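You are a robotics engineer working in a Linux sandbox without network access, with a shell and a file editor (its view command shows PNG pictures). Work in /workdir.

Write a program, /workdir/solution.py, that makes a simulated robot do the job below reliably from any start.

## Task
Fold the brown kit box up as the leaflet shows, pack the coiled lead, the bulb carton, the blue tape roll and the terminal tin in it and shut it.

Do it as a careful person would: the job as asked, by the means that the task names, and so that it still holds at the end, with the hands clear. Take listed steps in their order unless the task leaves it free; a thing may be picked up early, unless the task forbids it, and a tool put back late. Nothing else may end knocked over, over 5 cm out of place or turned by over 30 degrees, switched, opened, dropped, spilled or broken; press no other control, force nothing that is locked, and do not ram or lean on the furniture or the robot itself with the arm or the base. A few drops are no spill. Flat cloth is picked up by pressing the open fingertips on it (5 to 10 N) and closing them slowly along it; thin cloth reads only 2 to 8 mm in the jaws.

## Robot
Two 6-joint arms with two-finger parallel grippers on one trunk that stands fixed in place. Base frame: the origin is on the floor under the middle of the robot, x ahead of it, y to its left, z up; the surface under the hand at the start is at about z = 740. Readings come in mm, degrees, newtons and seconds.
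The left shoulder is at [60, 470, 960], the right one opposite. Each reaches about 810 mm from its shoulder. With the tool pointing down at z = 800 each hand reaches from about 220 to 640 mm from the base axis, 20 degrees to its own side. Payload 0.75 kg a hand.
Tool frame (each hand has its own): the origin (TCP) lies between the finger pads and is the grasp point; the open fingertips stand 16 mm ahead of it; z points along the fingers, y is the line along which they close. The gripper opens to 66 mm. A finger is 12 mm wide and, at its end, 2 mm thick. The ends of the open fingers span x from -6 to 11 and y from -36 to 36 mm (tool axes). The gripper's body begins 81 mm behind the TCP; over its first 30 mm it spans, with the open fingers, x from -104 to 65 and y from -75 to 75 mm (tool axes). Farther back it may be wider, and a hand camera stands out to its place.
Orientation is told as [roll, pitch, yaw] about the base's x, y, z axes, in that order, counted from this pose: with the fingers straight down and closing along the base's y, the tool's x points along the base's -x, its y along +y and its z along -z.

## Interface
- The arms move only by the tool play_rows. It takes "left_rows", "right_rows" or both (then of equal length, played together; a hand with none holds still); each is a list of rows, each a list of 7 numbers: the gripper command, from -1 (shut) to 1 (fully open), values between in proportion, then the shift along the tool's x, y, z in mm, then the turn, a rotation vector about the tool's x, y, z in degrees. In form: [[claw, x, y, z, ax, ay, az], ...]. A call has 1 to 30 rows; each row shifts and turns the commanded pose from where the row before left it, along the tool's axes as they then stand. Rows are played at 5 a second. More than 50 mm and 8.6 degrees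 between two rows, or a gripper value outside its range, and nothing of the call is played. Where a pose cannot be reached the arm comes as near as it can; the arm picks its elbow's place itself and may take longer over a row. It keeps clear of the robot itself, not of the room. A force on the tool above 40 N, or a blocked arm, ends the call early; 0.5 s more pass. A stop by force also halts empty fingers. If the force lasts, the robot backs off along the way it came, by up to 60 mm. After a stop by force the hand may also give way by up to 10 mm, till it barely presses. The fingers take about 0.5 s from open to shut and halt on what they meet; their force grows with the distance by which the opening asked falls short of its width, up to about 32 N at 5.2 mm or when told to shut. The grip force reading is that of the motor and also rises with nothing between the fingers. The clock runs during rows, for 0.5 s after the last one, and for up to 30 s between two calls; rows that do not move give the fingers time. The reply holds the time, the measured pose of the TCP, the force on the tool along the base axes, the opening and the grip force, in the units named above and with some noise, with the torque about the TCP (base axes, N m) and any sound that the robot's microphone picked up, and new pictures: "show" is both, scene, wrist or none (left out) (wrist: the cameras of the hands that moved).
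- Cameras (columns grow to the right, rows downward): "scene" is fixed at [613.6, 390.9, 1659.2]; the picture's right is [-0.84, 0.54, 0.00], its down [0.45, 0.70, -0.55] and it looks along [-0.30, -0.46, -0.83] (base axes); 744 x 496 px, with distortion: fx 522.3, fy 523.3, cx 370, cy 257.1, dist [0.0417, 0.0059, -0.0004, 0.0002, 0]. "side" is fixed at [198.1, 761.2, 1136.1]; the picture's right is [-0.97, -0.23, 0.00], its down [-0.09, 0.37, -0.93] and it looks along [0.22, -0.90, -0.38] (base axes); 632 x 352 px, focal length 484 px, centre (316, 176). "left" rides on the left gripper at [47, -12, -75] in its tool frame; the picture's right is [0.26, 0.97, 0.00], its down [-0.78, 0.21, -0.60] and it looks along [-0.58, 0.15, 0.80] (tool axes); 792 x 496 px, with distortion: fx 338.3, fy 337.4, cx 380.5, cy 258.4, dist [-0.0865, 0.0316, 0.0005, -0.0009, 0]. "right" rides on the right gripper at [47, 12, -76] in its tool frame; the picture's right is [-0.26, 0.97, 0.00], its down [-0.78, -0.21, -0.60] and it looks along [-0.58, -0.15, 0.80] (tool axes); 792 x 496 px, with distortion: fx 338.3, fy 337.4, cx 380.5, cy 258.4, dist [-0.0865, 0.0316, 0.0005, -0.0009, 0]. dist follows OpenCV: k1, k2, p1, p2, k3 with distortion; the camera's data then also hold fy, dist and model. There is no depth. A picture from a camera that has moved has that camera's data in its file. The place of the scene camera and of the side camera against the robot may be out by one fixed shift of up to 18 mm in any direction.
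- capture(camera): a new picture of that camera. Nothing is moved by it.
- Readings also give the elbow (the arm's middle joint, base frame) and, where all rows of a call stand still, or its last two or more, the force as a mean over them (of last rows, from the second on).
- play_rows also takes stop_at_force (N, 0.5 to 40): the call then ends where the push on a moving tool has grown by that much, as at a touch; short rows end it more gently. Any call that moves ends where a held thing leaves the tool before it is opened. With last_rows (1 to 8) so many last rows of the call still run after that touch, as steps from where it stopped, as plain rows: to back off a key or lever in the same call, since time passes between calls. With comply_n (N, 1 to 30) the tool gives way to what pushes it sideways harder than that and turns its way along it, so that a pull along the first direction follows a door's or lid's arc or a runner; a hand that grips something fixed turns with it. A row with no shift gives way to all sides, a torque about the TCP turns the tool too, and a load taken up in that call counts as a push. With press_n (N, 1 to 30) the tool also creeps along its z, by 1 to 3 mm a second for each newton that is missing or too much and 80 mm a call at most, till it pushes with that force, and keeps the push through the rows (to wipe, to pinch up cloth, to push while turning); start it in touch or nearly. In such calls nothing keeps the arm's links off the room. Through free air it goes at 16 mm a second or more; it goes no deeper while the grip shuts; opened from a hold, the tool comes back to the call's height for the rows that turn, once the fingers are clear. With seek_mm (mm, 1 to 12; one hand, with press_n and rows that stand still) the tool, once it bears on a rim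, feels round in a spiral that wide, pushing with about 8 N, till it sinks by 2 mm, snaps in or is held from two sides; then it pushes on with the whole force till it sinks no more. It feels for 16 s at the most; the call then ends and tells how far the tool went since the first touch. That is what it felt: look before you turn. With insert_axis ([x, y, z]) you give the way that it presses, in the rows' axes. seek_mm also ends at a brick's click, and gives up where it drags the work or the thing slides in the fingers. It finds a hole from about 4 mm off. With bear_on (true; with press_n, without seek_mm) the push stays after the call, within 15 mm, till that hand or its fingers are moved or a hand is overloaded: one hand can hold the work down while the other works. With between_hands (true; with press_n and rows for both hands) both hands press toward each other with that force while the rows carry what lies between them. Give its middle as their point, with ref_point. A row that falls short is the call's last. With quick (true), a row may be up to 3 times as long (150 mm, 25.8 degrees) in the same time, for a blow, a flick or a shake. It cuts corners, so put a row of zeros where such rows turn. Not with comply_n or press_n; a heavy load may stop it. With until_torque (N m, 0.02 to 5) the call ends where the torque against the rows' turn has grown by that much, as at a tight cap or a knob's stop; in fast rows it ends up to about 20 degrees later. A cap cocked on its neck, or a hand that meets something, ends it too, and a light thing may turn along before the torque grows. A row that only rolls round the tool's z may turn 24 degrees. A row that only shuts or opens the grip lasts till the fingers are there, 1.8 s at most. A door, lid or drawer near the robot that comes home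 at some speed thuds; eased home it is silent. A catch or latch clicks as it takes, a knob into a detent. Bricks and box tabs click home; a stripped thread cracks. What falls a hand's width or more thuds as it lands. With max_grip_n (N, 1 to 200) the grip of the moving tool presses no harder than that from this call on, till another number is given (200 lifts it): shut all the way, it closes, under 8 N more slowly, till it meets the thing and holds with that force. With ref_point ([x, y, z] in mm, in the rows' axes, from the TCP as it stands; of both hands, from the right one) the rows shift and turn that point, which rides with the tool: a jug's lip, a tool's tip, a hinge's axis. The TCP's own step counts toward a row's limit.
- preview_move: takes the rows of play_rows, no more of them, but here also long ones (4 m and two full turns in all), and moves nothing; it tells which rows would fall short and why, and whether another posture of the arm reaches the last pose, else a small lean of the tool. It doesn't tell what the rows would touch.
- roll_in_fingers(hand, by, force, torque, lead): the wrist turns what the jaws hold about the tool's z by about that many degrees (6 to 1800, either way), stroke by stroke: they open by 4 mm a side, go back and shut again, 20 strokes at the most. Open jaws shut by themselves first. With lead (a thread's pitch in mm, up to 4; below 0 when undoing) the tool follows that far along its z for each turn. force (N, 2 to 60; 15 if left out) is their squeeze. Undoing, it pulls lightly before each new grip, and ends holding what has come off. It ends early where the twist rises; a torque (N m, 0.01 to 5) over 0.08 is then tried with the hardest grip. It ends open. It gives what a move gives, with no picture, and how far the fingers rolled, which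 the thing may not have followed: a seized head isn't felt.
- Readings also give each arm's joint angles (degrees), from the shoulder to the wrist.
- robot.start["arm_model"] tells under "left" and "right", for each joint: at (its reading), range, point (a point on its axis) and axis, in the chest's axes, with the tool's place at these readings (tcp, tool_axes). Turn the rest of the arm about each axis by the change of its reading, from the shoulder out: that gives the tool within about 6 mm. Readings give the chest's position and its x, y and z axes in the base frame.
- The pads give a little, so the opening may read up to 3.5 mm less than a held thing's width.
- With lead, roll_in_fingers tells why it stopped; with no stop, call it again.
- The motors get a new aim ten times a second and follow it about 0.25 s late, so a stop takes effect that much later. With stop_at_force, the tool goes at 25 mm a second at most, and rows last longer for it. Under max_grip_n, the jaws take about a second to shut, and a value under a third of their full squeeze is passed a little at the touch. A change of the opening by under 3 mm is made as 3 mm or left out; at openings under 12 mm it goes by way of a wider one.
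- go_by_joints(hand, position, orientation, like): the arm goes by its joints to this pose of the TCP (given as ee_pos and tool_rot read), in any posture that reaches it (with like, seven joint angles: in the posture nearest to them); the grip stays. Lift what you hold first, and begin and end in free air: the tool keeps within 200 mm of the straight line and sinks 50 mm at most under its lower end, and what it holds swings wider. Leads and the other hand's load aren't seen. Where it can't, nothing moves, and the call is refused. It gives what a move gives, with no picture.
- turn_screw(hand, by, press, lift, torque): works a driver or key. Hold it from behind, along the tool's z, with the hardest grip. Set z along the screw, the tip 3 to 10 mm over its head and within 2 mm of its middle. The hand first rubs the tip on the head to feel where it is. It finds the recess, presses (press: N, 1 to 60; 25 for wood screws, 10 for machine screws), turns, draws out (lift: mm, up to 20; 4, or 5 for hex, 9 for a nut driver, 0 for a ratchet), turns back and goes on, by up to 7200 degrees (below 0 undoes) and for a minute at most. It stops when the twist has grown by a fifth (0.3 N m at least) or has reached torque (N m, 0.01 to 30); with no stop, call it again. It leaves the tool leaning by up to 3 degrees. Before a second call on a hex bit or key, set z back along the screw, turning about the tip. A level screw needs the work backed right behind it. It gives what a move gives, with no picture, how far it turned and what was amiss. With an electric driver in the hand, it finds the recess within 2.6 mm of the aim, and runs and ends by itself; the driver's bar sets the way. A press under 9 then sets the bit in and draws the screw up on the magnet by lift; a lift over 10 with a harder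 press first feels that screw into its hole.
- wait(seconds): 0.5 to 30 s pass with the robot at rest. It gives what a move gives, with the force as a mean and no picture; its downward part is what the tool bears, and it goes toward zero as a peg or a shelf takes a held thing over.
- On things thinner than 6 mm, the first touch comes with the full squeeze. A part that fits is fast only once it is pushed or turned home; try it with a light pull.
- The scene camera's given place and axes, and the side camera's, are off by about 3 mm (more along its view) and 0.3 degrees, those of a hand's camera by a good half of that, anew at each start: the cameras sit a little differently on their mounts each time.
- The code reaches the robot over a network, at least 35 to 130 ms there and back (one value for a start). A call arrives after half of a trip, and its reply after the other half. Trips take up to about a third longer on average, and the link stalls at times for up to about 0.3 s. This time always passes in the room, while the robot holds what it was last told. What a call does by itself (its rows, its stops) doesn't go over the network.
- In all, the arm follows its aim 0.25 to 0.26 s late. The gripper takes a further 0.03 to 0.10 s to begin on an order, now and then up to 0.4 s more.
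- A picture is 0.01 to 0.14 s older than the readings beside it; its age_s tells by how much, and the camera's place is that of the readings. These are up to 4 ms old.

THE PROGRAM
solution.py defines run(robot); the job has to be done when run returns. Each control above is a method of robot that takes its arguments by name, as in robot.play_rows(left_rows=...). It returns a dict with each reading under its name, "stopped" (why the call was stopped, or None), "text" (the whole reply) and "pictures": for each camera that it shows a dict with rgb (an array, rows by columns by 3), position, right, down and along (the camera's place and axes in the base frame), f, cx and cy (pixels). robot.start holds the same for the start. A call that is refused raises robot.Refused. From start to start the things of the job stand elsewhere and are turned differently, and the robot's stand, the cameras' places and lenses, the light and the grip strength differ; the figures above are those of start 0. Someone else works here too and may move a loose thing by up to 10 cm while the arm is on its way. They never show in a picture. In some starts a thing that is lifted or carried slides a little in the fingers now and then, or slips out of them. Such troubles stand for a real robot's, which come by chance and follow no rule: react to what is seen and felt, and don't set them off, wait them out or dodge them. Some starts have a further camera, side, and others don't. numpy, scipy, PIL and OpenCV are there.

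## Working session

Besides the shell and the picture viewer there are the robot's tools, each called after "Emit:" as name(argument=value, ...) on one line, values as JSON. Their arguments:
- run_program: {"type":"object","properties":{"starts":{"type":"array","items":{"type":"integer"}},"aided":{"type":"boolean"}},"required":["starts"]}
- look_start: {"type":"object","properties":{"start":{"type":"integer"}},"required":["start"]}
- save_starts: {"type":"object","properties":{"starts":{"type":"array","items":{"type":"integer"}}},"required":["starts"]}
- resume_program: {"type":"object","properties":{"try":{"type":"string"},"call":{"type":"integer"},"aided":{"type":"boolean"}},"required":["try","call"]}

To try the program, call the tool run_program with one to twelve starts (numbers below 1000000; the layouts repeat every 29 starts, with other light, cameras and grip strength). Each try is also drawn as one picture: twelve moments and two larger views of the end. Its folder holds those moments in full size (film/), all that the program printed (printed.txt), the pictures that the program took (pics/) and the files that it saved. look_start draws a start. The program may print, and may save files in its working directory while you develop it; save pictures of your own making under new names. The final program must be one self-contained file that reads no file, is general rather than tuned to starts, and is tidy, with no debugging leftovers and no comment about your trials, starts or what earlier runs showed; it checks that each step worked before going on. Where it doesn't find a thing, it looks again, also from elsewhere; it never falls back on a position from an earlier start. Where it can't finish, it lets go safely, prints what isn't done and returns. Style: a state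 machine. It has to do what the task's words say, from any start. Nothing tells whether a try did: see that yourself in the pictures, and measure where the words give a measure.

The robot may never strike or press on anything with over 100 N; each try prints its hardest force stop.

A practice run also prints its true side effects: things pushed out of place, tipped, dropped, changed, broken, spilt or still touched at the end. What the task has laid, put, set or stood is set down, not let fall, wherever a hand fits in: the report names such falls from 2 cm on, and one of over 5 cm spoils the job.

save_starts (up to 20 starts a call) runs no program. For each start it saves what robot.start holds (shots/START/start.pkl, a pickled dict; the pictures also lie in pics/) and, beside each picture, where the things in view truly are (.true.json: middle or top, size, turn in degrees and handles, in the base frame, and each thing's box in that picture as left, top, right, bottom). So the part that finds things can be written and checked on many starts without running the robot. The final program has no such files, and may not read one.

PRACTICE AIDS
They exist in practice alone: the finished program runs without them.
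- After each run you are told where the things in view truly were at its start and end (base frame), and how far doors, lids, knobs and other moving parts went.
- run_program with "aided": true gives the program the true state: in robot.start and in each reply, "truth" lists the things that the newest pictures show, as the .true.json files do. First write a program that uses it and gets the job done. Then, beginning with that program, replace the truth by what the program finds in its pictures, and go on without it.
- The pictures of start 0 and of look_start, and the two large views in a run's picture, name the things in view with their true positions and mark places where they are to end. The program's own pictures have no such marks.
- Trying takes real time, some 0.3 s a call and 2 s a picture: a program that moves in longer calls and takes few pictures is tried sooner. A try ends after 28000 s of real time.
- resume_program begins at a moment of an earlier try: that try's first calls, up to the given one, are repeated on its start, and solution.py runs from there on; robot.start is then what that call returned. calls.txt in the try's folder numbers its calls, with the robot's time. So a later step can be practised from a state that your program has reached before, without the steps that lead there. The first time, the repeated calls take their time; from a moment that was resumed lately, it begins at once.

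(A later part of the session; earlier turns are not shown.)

```bash
cd /workdir; ls; ls src work; wc -l src/*.py work/*.py; cat src/a_core.py
```

```text
pics
runs
shots
solution.py
src
start0
work
src:
a_core.py
b_box.py
c_vision.py
d_hands.py
t_task.py
u_job.py

work:
a.png
build.py
cal.pkl
cal2.pkl
cal3.py
d.sh
dev.py
dry.py
e1.py
e10.py
e11.py
e12.py
e13.py
e14.py
e15.py
e16.py
e17.py
e18.py
e2.py
e3.py
e4.py
e5.py
e6.py
e7.py
e8.py
e9.py
env.py
errm.py
flat.py
fr2.py
fric.py
geo.py
geom.py
hm.py
last.sh
lay.py
lib0.py
ortho.py
plat.py
refine.py
s.png
sheet.py
stiff.py
t.py
t0.py
template.png
tips.py
vs.py
  265 src/a_core.py
   42 src/b_box.py
  158 src/c_vision.py
   76 src/d_hands.py
   27 src/t_task.py
  267 src/u_job.py
   10 work/build.py
   19 work/cal3.py
   67 work/dev.py
   32 work/dry.py
   23 work/e1.py
    8 work/e10.py
   13 work/e11.py
   24 work/e12.py
   23 work/e13.py
   10 work/e14.py
   15 work/e15.py
    9 work/e16.py
   13 work/e17.py
    6 work/e18.py
   29 work/e2.py
   19 work/e3.py
   25 work/e4.py
   16 work/e5.py
   28 work/e6.py
   18 work/e7.py
   24 work/e8.py
   25 work/e9.py
   11 work/env.py
   33 work/errm.py
   70 work/flat.py
   19 work/fr2.py
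   37 work/fric.py
   15 work/geo.py
  108 work/geom.py
   20 work/hm.py
   20 work/lay.py
  102 work/lib0.py
   18 work/ortho.py
    8 work/plat.py
   36 work/refine.py
   13 work/sheet.py
   16 work/stiff.py
   15 work/t.py
   23 work/t0.py
   33 work/tips.py
    7 work/vs.py
 1895 total
import math

import cv2
import numpy as np
from scipy.ndimage import map_coordinates
from scipy.spatial.transform import Rotation

# ---------------------------------------------------------------- geometry (mm, degrees)

inv = np.linalg.inv
norm = np.linalg.norm
UP = np.array([0.0, 0.0, 1.0])


def vec(*v):
    return np.array(v, float)


def unit(v):
    return np.asarray(v, float) / norm(v)


def cosd(a):
    return math.cos(math.radians(a))


def sind(a):
    return math.sin(math.radians(a))


def atand(y, x):
    return math.degrees(math.atan2(y, x))


def wrap(a):
    return (a + 180.0) % 360.0 - 180.0


def rx(a):
    return np.array([[1, 0, 0], [0, cosd(a), -sind(a)], [0, sind(a), cosd(a)]])


def ry(a):
    return np.array([[cosd(a), 0, sind(a)], [0, 1, 0], [-sind(a), 0, cosd(a)]])


def rz(a):
    return np.array([[cosd(a), -sind(a), 0], [sind(a), cosd(a), 0], [0, 0, 1]])


def turn(v):
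    return cv2.Rodrigues(np.radians(np.asarray(v, float)))[0]


def turn_of(R):
    return Rotation.from_matrix(R).as_rotvec(degrees=True)


def pose(p, R=None):
    T = np.eye(4)
    T[:3, 3] = p
    if R is not None:
        T[:3, :3] = R
    return T


def apply(T, points):
    return np.asarray(points, float) @ T[:3, :3].T + T[:3, 3]


def shifted(T, *v):
    return pose(vec(*v)) @ T


def blend(A, B, s):
    return pose(A[:3, 3] + s * (B[:3, 3] - A[:3, 3]), A[:3, :3] @ turn(s * turn_of(A[:3, :3].T @ B[:3, :3])))


def robust_fit(residuals, x, spread, scale, rounds=5):
    """Gauss-Newton with Cauchy weights; spread is the prior's deviation of each unknown from 0."""
    x = np.array(x, float)
    prior = 1.0 / np.asarray(spread, float) ** 2
    for k in range(rounds):
        r = residuals(x)
        J = np.stack([(residuals(x + d) - r) * 1e3 for d in np.eye(len(x)) * 1e-3], 1)
        w = 1.0 / (1.0 + (r / (scale * max(1, 3 - k))) ** 2)
        H = J.T @ (J * w[:, None]) + np.diag(prior)
        x -= np.linalg.solve(H, J.T @ (w * r) + prior * x)
    return x, residuals(x), np.sqrt(np.diag(inv(H)))


# ---------------------------------------------------------------- the arms

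HANDS = ("left", "right")
SIGN = {"left": -1.0, "right": 1.0}
JOINT_MIN = vec(-175, -104, 2, -175, -105, -175)
JOINT_MAX = vec(175, 70, 178, 175, 126, 175)
UPPER_ARM, FOREARM, WRIST_TO_TCP = vec(60, 0, 300), 300.0, 199.7
TIP = pose([4, 0, 16])  # the middle between the finger ends; all hand poses below are of this point
OPEN = 66.0


def shoulder(hand):
    return vec(60, -470 * SIGN[hand], 960)


def forward(hand, q):
    s = SIGN[hand]
    base = rz(s * q[0])
    fore = base @ ry(q[1] + q[2])
    R = fore @ rz(s * q[3]) @ ry(q[4]) @ rz(s * q[5])
    wrist = shoulder(hand) + base @ ry(q[1]) @ UPPER_ARM + fore[:, 2] * FOREARM
    return pose(wrist + R[:, 2] * WRIST_TO_TCP, R) @ TIP


def inverse(hand, T):
    """Joint angles for a hand pose, and their margin to the nearest limit."""
    s, upper, lean = SIGN[hand], norm(UPPER_ARM), atand(UPPER_ARM[0], UPPER_ARM[2])
    d = apply(T, -TIP[:3, 3] - UP * WRIST_TO_TCP) - shoulder(hand)
    yaw, reach = atand(d[1], d[0]), norm(d)
    bend = math.degrees(math.acos(np.clip((reach ** 2 - upper ** 2 - FOREARM ** 2) / (2 * upper * FOREARM), -1, 1)))
    lift = atand(norm(d[:2]), d[2]) - atand(FOREARM * sind(bend), upper + FOREARM * cosd(bend)) - lean
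    M = (rz(yaw) @ ry(lift + bend + lean)).T @ T[:3, :3]
    q = vec(s * yaw, lift, bend + lean, s * atand(M[1, 2], M[0, 2]),
            atand(norm(M[:2, 2]), M[2, 2]), s * atand(M[2, 1], -M[2, 0]))
    return q, min((q - JOINT_MIN).min(), (JOINT_MAX - q).min(), (upper + FOREARM - reach) / 2, q[4] - 3)


def read_pose(reply, hand):
    R = Rotation.from_euler("xyz", reply[hand + "_tool_rot"], degrees=True).as_matrix() @ np.diag([-1.0, 1.0, -1.0])
    return pose(reply[hand + "_ee_pos"], R) @ TIP


class Trouble(Exception):
    """A step didn't go as planned."""


class Arm:
    """One arm: its calibration, its aim, and the command that makes up for the joints' friction."""

    STIFFNESS = vec(1.3, 5.5, 4.0, 0.4, 0.9, 0.3)  # N m a degree

    def __init__(self, hand, reply):
        self.hand = hand
        self.offset = np.zeros(6)  # true joint angles less their readings
        self.mount = np.eye(4)  # true camera pose in the frame of the given one
        self.trim = np.zeros(6)  # what settling has added to the command
        self.slack = np.zeros(6)  # which way each joint last moved, from -1 to 1
        self.push = np.zeros(3)  # the force that the hand is to exert at its aim, in N
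        self.gap = min(OPEN, reply[hand + "_gripper_width"])
        self.note(reply)
        self.restart(self.reading)

    def note(self, reply):
        self.reading = read_pose(reply, self.hand)
        self.q = inverse(self.hand, self.reading)[0]
        self.width = reply[self.hand + "_gripper_width"]

    def restart(self, sent):
        self.sent, self.aim, self.q_aim = sent, self.at, self.q.copy()

    @property
    def at(self):
        return forward(self.hand, self.q + self.offset)

    def friction_and_sag(self, q):
        """In degrees for each joint; at the shoulder both grow with the hand's lever."""
        lever = norm((apply(forward(self.hand, q), [0, 0, -110]) - shoulder(self.hand))[:2]) / 1000
        return vec(0.1, 1.85 * lever, 0.42, 0.2, 0.27, 0.1), vec(0, 1.9 * lever - 0.43, 0.03, 0, 0.1, 0)

    def correct(self):
        """Shifts the command by what each joint is short, taking up its play first."""
        short = np.clip(self.q_aim - self.q, -1.5, 1.5)
        short[abs(short) < vec(0.04, 0.05, 0.06, 0.12, 0.12, 0.3)] = 0
        friction = self.friction_and_sag(self.q_aim)[0]
        step = short + np.sign(short) * friction * (short * self.slack < 0) * abs(self.slack)
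        slack = np.clip(self.slack + step / friction, -1, 1)
        self.trim += step - friction * (slack - self.slack)
        self.slack = slack

    def row(self, aim, gap):
        q, margin = inverse(self.hand, aim)
        q -= self.offset
        if margin < 0.3 or abs(q - self.q_aim).max() > 90:
            raise Trouble(f"the {self.hand} hand can't reach {np.round(aim[:3, 3])}")
        self.slack = np.clip(self.slack + (q - self.q_aim) / 0.15, -1, 1)
        self.trim *= math.exp(-abs(q - self.q_aim).max() / 60)
        friction, sag = self.friction_and_sag(q)
        lead = friction * self.slack - sag + self.trim
        if self.push.any():
            levers = np.array([forward(self.hand, q + d)[:3, 3] for d in np.eye(6) * 0.01]) - forward(self.hand, q)[:3, 3]
            lead += levers @ self.push * 5.73 / self.STIFFNESS
        sent = forward(self.hand, np.clip(q + lead, JOINT_MIN + 0.2, JOINT_MAX - 0.2))
        step = TIP @ inv(self.sent) @ sent @ inv(TIP)
        self.sent, self.aim, self.q_aim, self.gap = sent, aim, q, gap
        return [2 * gap / OPEN - 1, *step[:3, 3].tolist(), *turn_of(step[:3, :3]).tolist()]


class Rig:
    """Both arms, moved by true hand poses."""

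    def __init__(self, robot):
        self.robot, self.reply = robot, robot.start
        self.arm = {h: Arm(h, robot.start) for h in HANDS}
        self.sounds = []

    def note(self, reply):
        self.reply = reply
        for arm in self.arm.values():
            arm.note(reply)
        return reply

    def send(self, rows, **options):
        reply = self.note(self.robot.play_rows(**{h + "_rows": r for h, r in rows.items()}, **options))
        if reply["stopped"]:
            for h in rows:
                self.arm[h].restart(self.arm[h].reading)
            raise Trouble(reply["stopped"])
        return reply

    def move(self, speed=25.0, spin=6.0, gaps=None, **ways):
        """Moves the hands through their lists of poses, in step if the lists are equally long."""
        ways = {h: [self.arm[h].aim] + (w if isinstance(w, list) else [w]) for h, w in ways.items()}
        legs = max(len(w) for w in ways.values()) - 1
        for w in ways.values():
            w += [w[-1]] * (legs + 1 - len(w))
        rows = {h: [] for h in ways}
        for k in range(legs):
            n = max(max(norm(w[k + 1][:3, 3] - w[k][:3, 3]) / speed,
                        norm(turn_of(w[k][:3, :3].T @ w[k + 1][:3, :3])) / spin) for w in ways.values())
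            n = max(1, math.ceil(n - 1e-6))
            for h, w in ways.items():
                gap = (gaps or {}).get(h, self.arm[h].gap)
                steps = np.linspace(self.arm[h].gap, gap[k], n + 1)[1:] if isinstance(gap, list) else [gap] * n
                rows[h] += [self.arm[h].row(blend(w[k], w[k + 1], (i + 1) / n), float(steps[i])) for i in range(n)]
        for i in range(0, len(next(iter(rows.values()))), 30):
            self.send({h: r[i:i + 30] for h, r in rows.items()})

    def bear(self, hand, force):
        """Has the hand exert this force where it stands, building it up or easing it gently."""
        arm, rows = self.arm[hand], []
        for arm.push in np.linspace(arm.push, force, 2 + int(norm(force - arm.push) / 3))[1:]:
            rows.append(arm.row(arm.aim, arm.gap))
        self.send({hand: rows})

    def grip(self, hand, gap, rows=3, **options):
        self.arm[hand].gap = gap
        return self.send({hand: [[2 * gap / OPEN - 1] + [0.0] * 6] * rows}, **options)

    def miss(self, hand):
        return self.arm[hand].at[:3, 3] - self.arm[hand].aim[:3, 3]

    def settle(self, *hands, within=1.2, tries=6):
        """Corrects the command till the hands stand at their aims."""
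        for _ in range(tries):
            off = [self.arm[h] for h in hands if norm(self.miss(h)) > within]
            if not off:
                break
            for arm in off:
                arm.correct()
            self.send({arm.hand: [arm.row(arm.aim, arm.gap)] for arm in off})

    def picture(self, camera):
        shot = self.robot.capture(camera=camera)["pictures"][camera]
        return View(camera, shot, self.arm.get(camera))
```

```bash
cd /workdir; cat src/b_box.py src/d_hands.py src/t_task.py src/u_job.py
```

```text
# ---------------------------------------------------------------- the box
# Its frame lies under the middle of the base, y toward the lid. Every panel is described as it lies in the flat blank.


def mirrored(half):
    return half + [(-x, y) for x, y in half[::-1]]


def box_panels():
    """For each panel its parent, a point on its crease, its outward direction and its outline."""
    panels = {
        "base": (None, None, None, mirrored([(86.25, -85.7), (86.25, 85.5)])),
        "front": ("base", (0, -85.7), (0, -1), mirrored([(87, -85.7), (87, -138.3)])),
        "top": ("front", (0, -138.3), (0, -1), mirrored([(84, -138.3), (83.3, -144)])),
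        "inner": ("top", (0, -144), (0, -1), mirrored([(83.3, -144), (80.5, -193.3), (64, -193.3), (62, -195.8),
                                                      (32, -195.8), (30, -193.3)])),
        "back": ("base", (0, 85.5), (0, 1), mirrored([(86, 85.5), (86, 138.1)])),
        "lid": ("back", (0, 138.1), (0, 1), mirrored([(82.3, 138.1), (82.3, 300.8)])),
        "flap": ("lid", (0, 300.8), (0, 1), mirrored([(77.2, 300.8), (65.5, 344.5)]))}
    wing = [(82.3, 144), (92, 146.5), (101, 153), (114.9, 171), (126.4, 193.3), (126.4, 277.3), (82.3, 294.6)]
    ear = [(88.5, 82.6), (136.3, 82.6), (136.3, 122), (126.5, 141.6), (88.5, 141.6)]
    for s in (1, -1):
        panels["side", s] = ("base", (s * 86.25, 0), (s, 0),
                             [(s * 86.25, -82.6), (s * 137.8, -82.6), (s * 137.8, 82.6), (s * 86.25, 82.6)])
        panels["wing", s] = ("lid", (s * 82.3, 0), (s, 0), [(s * x, y) for x, y in wing])
        for t in (1, -1):
            panels["ear", s, t] = (("side", s), (0, t * 82.6), (0, t), [(s * x, t * y) for x, y in ear])
    return panels


PANELS = box_panels()


def folded(name, angles):
    """The motion that takes a panel from the flat blank to its place at these crease angles."""
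    parent, point, outward, _ = PANELS[name]
    if parent is None:
        return np.eye(4)
    point = vec(*point, CARD / 2)
    return folded(parent, angles) @ pose(point, turn(np.cross([*outward, 0], UP) * angles.get(name, 0))) @ pose(-point)


# ---------------------------------------------------------------- hand poses

def hand_pose(point, along, closing=None, camera=None):
    """A hand pose from the fingers' direction and either their closing line or the camera's side."""
    z = unit(along)
    y = np.cross(z, camera) if closing is None else np.asarray(closing, float)
    y = unit(y - z * (y @ z))
    return pose(point, np.column_stack([np.cross(y, z), y, z]))


def toward(heading, dip):
    return vec(cosd(heading) * cosd(dip), sind(heading) * cosd(dip), -sind(dip))


def aimed(point, heading, dip, roll=0.0):
    """A hand pose; with no roll the fingers close level and the camera is underneath."""
    return hand_pose(point, toward(heading, dip), camera=toward(heading, dip + 90)) @ pose([0, 0, 0], rz(roll))


def outer_finger(name, T):
    """Which finger (its sign along the hand's y) is outside or under a panel; T is in the box's frame."""
    return math.copysign(1, T[:3, 1] @ vec(*PANELS[name][2], -1))


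def by_outer_finger(name, point, R):
    """The pose of the open hand whose outer finger ends at this point."""
    return pose(point, R) @ pose([0, -outer_finger(name, R) * OPEN / 2, 0])


def panel_point(name, along, out, up):
    """A point given from a panel's crease: along it, outward and upward."""
    _, crease, outward, _ = PANELS[name]
    return vec(*crease, 0) + along * np.abs([outward[1], outward[0], 0]) + out * vec(*outward, 0) + up * UP


def depth_of(name):
    _, crease, outward, outline = PANELS[name]
    return ((np.array(outline) - crease) @ outward).max()


def finger_face(side):
    """Points along the edges of a finger, from its end."""
    return np.array([(x + dx * s, side * (y + dy * s), -s) for s in range(80)
                     for x, dx in ((-6, -0.37), (4, 0.26)) for y, dy in ((0, 0), (1.5, 0.43))])


def behind(name, angle, radius, along, R):
    """The hand pose at which the outer finger bears on a panel's outer face or on its edge."""
    outward = vec(*PANELS[name][2], 0)
    u, n = outward * cosd(angle) + UP * sind(angle), UP * cosd(angle) - outward * sind(angle)
    finger = finger_face(outer_finger(name, R)) @ R.T
    clear = (finger @ n)[radius + finger @ u <= depth_of(name)].max() + CARD / 2
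    return by_outer_finger(name, panel_point(name, along, 0, CARD / 2) + radius * u - clear * n, R)


def swing(hand, A, B):
    """A straight way from A to B on which the hand turns as its joints would take it."""
    a, b = inverse(hand, A)[0], inverse(hand, B)[0]
    steps = np.linspace(0, 1, 2 + int(abs(b - a).max() / 12))[1:]
    return [pose(blend(A, B, s)[:3, 3], forward(hand, a + s * (b - a))[:3, :3]) for s in steps]


def raised(T, height):
    """T, but at least this high above the table."""
    return shifted(T, 0, 0, max(0.0, TABLE_Z + height - T[2, 3]))


def pressed_angle(name, T):
    """The angle to which the open hand at T (in the box's frame) has pressed a panel with its outer finger."""
    points = apply(T, finger_face(outer_finger(name, T)) + [0, outer_finger(name, T) * OPEN / 2, 0]) - panel_point(name, 0, 0, CARD / 2)
    out, up = points @ vec(*PANELS[name][2], 0), points[:, 2]
    radius = np.hypot(out, up)
    angles = np.degrees(np.arctan2(up, out) + CARD / 2 / radius)
    return angles[radius <= max(depth_of(name), radius.min())].max()


def park(hand):
    return hand_pose([330, -400 * SIGN[hand], 980], -UP, camera=[-1, 0, 0])


def survey_poses(hand, target):
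    s = SIGN[hand]
    heading = atand(*(target - shoulder(hand))[1::-1])
    for out, side, roll, distance in ((10, 25, 70, 270), (35, 15, -20, 230), (5, 0, -50, 300), (-5, -25, -110, 250),
                                      (25, -25, 20, 240)):
        R = rz(heading) @ ry(-out) @ rx(s * side) @ rz(s * roll) @ np.diag([-1.0, 1.0, -1.0])
        T = pose(target - R @ (unit([-0.35, 0, 0.93]) * distance + CAMERA_PLACE[hand]), R)
        while inverse(hand, T)[1] < 5 or apply(T, [-125, 0, -130])[0] > 650:
            T = shifted(T, *(-5 * toward(heading, 0)))
        yield T


def survey(rig, box):
    views = []
    for hand, other in (HANDS, HANDS[::-1]):
        rig.move(**{other: park(other)})
        for T in survey_poses(hand, apply(box, [0, 40, 0])):
            rig.move(**{hand: T})
            rig.grip(hand, OPEN)
            views.append(rig.picture(hand))
    return calibrate(rig, views, box)


# ---------------------------------------------------------------- the job

F, B = HANDS  # the left hand works at the box's front, the right one at its lid
FAR, NEAR = -1, 1
TILT, CAUGHT = 17, 30  # how far the box is tilted to get at a panel, and how far the pinch bends that panel


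def place(x, y, yaw=180.0):
    return pose([x, y, TABLE_Z], rz(yaw))


def tilted(side, angle, pivot=86):
    """The motion that rolls the box so that this side comes off the table."""
    return pose([-side * pivot, 0, 0], ry(-side * angle)) @ pose([side * pivot, 0, 0])


class Job:
    def __init__(self, rig):
        self.rig, self.arm = rig, rig.arm
        self.box, self.angles = None, {}

    # ------------------------------------------------------------ moves

    def go(self, hand, T, gap, height=110):
        """Up, across and down to T."""
        start = raised(self.arm[hand].aim, height)
        self.rig.move(**{hand: start})
        self.rig.move(gaps={hand: gap}, **{hand: swing(hand, start, raised(T, height)) + [T]})

    def home(self, hand):
        s = SIGN[hand]
        self.go(hand, aimed([320, -190 * s, TABLE_Z + 190], 55 * s, 88), OPEN)

    def hold(self, hand, point, heading, dip=60, roll=0, force=10, above=15):
        """Presses the card to the table with two fingertips."""
        T = self.box @ aimed([*point, CARD][:3], heading, dip, roll)
        self.go(hand, shifted(T, 0, 0, above), 0)
        self.rig.settle(hand, within=1.5)
        self.rig.move(speed=6, **{hand: T})
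        self.rig.bear(hand, -UP * force)

    def let_up(self, hand):
        self.rig.bear(hand, 0 * UP)
        self.rig.move(speed=8, **{hand: shifted(self.arm[hand].aim, 0, 0, 20)})

    def catch(self, hand, name, along, heading, roll, tilt, out=None, gap=OPEN):
        """Pinches a flat panel that the tilt has taken off the table."""
        out, reach = (depth_of(name) - 27, 30) if out is None else (out, 62)
        grasp = aimed(panel_point(name, along, out, CARD / 2), heading, 0, roll)
        box = self.box @ tilt
        T = box @ folded(name, {name: CAUGHT}) @ grasp
        inside = shifted(T, 0, 0, -8 if gap == OPEN else 0)
        outside = shifted(inside, *(box[:3, :2] @ PANELS[name][2] * reach))
        self.go(hand, outside, gap, 130)
        self.rig.settle(hand, within=2)
        self.note("outside", hand)
        self.rig.move(speed=6, **{hand: [inside, T]})
        self.rig.settle(hand, within=2)
        self.note("inside", hand)
        self.rig.grip(hand, 0, 4)
        self.note("pinched", hand)
        return grasp

    def crank(self, hand, name, grasp, *angles):
        """Rolls the pinched panel about its crease, against the table."""
        way = [a for start, end in zip(angles, angles[1:]) for a in np.linspace(start, end, 6)]
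        self.rig.move(speed=8, **{hand: [self.box @ folded(name, {name: a}) @ grasp for a in way]})
        self.note("cranked")

    def let_go(self, hand):
        self.rig.grip(hand, OPEN)
        self.rig.move(speed=12, **{hand: self.arm[hand].aim @ pose([0, 0, -45])})

    def carry(self, goal):
        self.rig.move(speed=8, spin=2, **{F: goal @ self.handle})
        self.box = goal

    def overfold(self, hand, name, along, R, goal, seconds):
        """Presses a raised panel far beyond upright, so that it springs back to upright."""
        def way(start, end):
            return [self.box @ behind(name, a, depth_of(name) - 11, along, R)
                    for a in np.linspace(start, end, 2 + int(abs(end - start) / 8))]
        start, aim = self.angles[name] - 14, goal
        self.go(hand, raised(way(start, start)[0], 10), OPEN)
        self.rig.settle(hand, within=2)
        self.rig.move(speed=8, **{hand: way(start, aim)[1:]})
        for _ in range(8):
            if pressed_angle(name, inv(self.box) @ self.arm[hand].at) > goal - 4:
                break
            self.rig.settle(hand, tries=1)
        self.note("folded")
        self.rig.note(self.rig.robot.wait(seconds=seconds))
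        self.note(f"held {aim:.0f} {pressed_angle(name, inv(self.box) @ self.arm[hand].at):.0f}")
        self.arm[hand].trim[:] = 0
        self.rig.move(speed=10, **{hand: way(aim, 75) + [raised(way(75, 75)[0], 90)]})

    # ------------------------------------------------------------ folding

    def take_front(self):
        press = self.box @ aimed([103, 60, 8], -45, 60, 90)
        self.go(B, press, 0)
        self.rig.settle(B)
        self.rig.move(speed=2, right=shifted(press, 0, 0, -14))
        self.note("seesaw", F)
        grasp = self.catch(F, "top", -25, 85, -90, tilted(FAR, 15, 77), -1, 40)
        self.rig.move(speed=4, spin=3, left=self.box @ folded("top", {"top": 60}) @ grasp, right=shifted(press, 0, 0, 15))
        self.note("down", F)
        self.home(B)
        self.crank(F, "top", grasp, 60, 100)
        self.crank(F, "top", grasp, 100, 50)
        self.handle = folded("top", {"top": 50}) @ grasp
        self.look()

    def raise_panel(self, name, side, along, heading, roll):
        self.rig.move(speed=5, spin=2, left=self.box @ tilted(side, TILT) @ self.handle)
        self.note("tilted", B)
        grasp = self.catch(B, name, along, heading, roll, tilted(side, TILT))
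        steps = np.linspace(0, 1, 5)[1:]
        boxes = [self.box @ tilted(side, TILT * (1 - s)) for s in steps]
        self.rig.move(speed=5, left=[box @ self.handle for box in boxes],
                      right=[box @ folded(name, {name: CAUGHT + 35 * s}) @ grasp for box, s in zip(boxes, steps)])
        self.note("down")
        self.crank(B, name, grasp, CAUGHT + 35, 100, 70)
        self.let_go(B)
        self.home(B)
        self.look()

    def sides(self):
        self.carry(place(325, -20))
        self.look()
        self.raise_panel(("side", FAR), FAR, 30, -45, 90)
        self.carry(place(460, 15))
        self.look()
        self.raise_panel(("side", NEAR), NEAR, 30, -175, -90)
        self.carry(place(380, 0))
        self.let_go(F)
        self.home(F)
        self.look()

    def overfold_sides(self):
        self.hold(B, (0, 50), -90)
        for s in (FAR, NEAR):
            self.overfold(F, ("side", s), -45, aimed([0, 0, 0], 90, 55)[:3, :3], 155, 10)
        self.let_up(B)
        self.home(F)
        self.home(B)
        self.look()

    def flatten(self):
        """Presses the inner wall down again, out of the ears' way."""
        def at(a):
            return self.box @ aimed(apply(folded("top", {"top": a}), [0, -172, 4]), 90, 90 - a / 3)
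        self.go(F, at(70), 0, 90)
        self.rig.move(speed=6, left=[at(a) for a in (50, 30, 10, -8)])
        self.rig.bear(F, -UP * 4)
        self.rig.robot.wait(seconds=4)
        self.note("flat")
        self.let_up(F)
        self.note("let up")

    def ears(self):
        for t, hand, holder in ((-1, F, B), (1, B, F)):
            self.hold(holder, (0, -50 * t), 90 * t)
            if hand == F:
                self.flatten()
            for s in (FAR, NEAR):
                wall, name = ("side", s), ("ear", s, t)
                grasp = hand_pose([s * 114, t * 122, CARD / 2], [-s, 0.1 * t, 0], camera=[0, t, 0])
                def way(*angles):
                    return [self.box @ folded(name, {wall: 88, name: a}) @ grasp for a in angles]
                self.go(hand, way(-25)[0], OPEN, 90)
                self.rig.settle(hand, within=2)
                self.rig.grip(hand, 0, 4)
                self.note("pinched", hand)
                self.rig.move(**{hand: way(*range(-20, 141, 5))})
                self.note("folded", hand)
                self.rig.robot.wait(seconds=5)
                self.rig.move(**{hand: way(*range(135, 75, -5))})
                self.rig.grip(hand, 30)
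                self.rig.move(**{hand: raised(self.arm[hand].aim, 90)})
                self.note("free")
            self.let_up(holder)
            self.home(hand)
            self.home(holder)
            self.look()

    def front(self):
        self.hold(B, (0, 26), -95, 66, 180)
        grasp = aimed(panel_point("inner", 0, 25, CARD / 2), 85, 0, -90)
        def way(*angles):
            return [self.box @ folded("inner", {"front": a, "top": b}) @ grasp for a, b in angles]
        T = way((0, 48))[0]
        self.go(F, self.box @ pose([0, -32, 0]) @ inv(self.box) @ T, 58)
        self.rig.settle(F, within=2)
        self.rig.move(speed=8, left=T)
        self.rig.settle(F, within=2)
        self.rig.grip(F, 0, 4)
        self.note("pinched", F)
        self.rig.move(speed=8, left=way(*[(a, 48 - 0.3 * a) for a in range(7, 85, 7)]))
        self.note("up", F, "side")
        self.rig.robot.wait(seconds=3)
        self.rig.move(speed=8, left=way(*[(a, 60 - 0.45 * a) for a in range(77, 44, -7)]))
        self.let_go(F)
        self.note("free", "side")

    def roll_in(self):
        def key(front, inner, dip, radius=42):
            foot, wall, inward = vec(-85.7, CARD / 2), vec(-cosd(front), sind(front)), vec(sind(front), cosd(front))
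            upper = foot + 55 * wall + radius * vec(sind(inner), cosd(inner)) + 2 * vec(-cosd(inner), sind(inner))
            return *upper, ((upper - foot) @ inward + 1) / cosd(front - dip), dip
        def stroke(*keys):
            way = [self.box @ aimed([-15, y - gap / 2 * sind(dip), z - gap / 2 * cosd(dip)], 90, dip, -90) for y, z, gap, dip in keys]
            self.rig.move(speed=5, spin=4, gaps={F: [key[2] for key in keys]}, left=way)
            self.note("stroke", F)
        self.go(F, self.box @ aimed([-15, -168, 44], 90, 40, -90), 14)
        stroke((-160, 50, 14, 40), (-120, 64, 22, 36), key(85, 45, 30))
        self.arm[F].push = -4 * UP
        stroke(key(88, 70, 38), key(88, 95, 48))
        stroke(key(88, 120, 60))
        stroke(key(88, 140, 72))
        stroke(key(89, 160, 84))
        self.rig.move(speed=3, spin=3, left=self.box @ aimed([-15, -76, 11], 90, 93, -90))
        self.note("deep")
        self.rig.grip(F, 0, 6)
        self.note("squeezed"); log(self.rig.reply["left_finger_force"])
        self.arm[F].push = 0 * UP
        for k in range(5):
            for dip in (80, 96):
                self.rig.move(spin=3, left=self.box @ aimed([-15, -83 + self.arm[F].width / 2 - 3, 14], 90, dip, -90))
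                self.note(f"rock {dip}"); log(self.rig.reply["left_finger_force"])
            if self.arm[F].width < 9: break
        self.rig.grip(F, 30)
        self.rig.move(left=shifted(self.arm[F].aim, 0, 0, 65))
        self.hold(F, (-15, -81, 55), 90, 90, -90, 13, 8)
        self.let_up(F)

    def take_wall(self):
        self.handle = aimed([0, -82.85, 20], 90, 90, -90)
        self.go(F, self.box @ self.handle, 24)
        self.rig.settle(F)
        self.rig.grip(F, 0, 4)

    def wings(self):
        self.take_wall()
        self.carry(place(330, 80))
        self.look()
        self.raise_panel(("wing", FAR), FAR, 225, -45, 90)
        self.carry(place(460, 120))
        self.look()
        self.raise_panel(("wing", NEAR), NEAR, 225, -175, -90)
        self.carry(place(380, 60))
        self.look()
        self.raise_panel("flap", FAR, -20, -70, 90)
        self.let_go(F)
        self.home(F)
        self.look()

    def overfold_wings(self):
        self.hold(F, (0, 160), 90, 55)
        for s in (FAR, NEAR):
            self.overfold(B, ("wing", s), 250, aimed([0, 0, 0], -90, 55)[:3, :3], 153, 10)
        self.let_up(F)
        self.home(F)
        self.home(B)
        self.look()
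```

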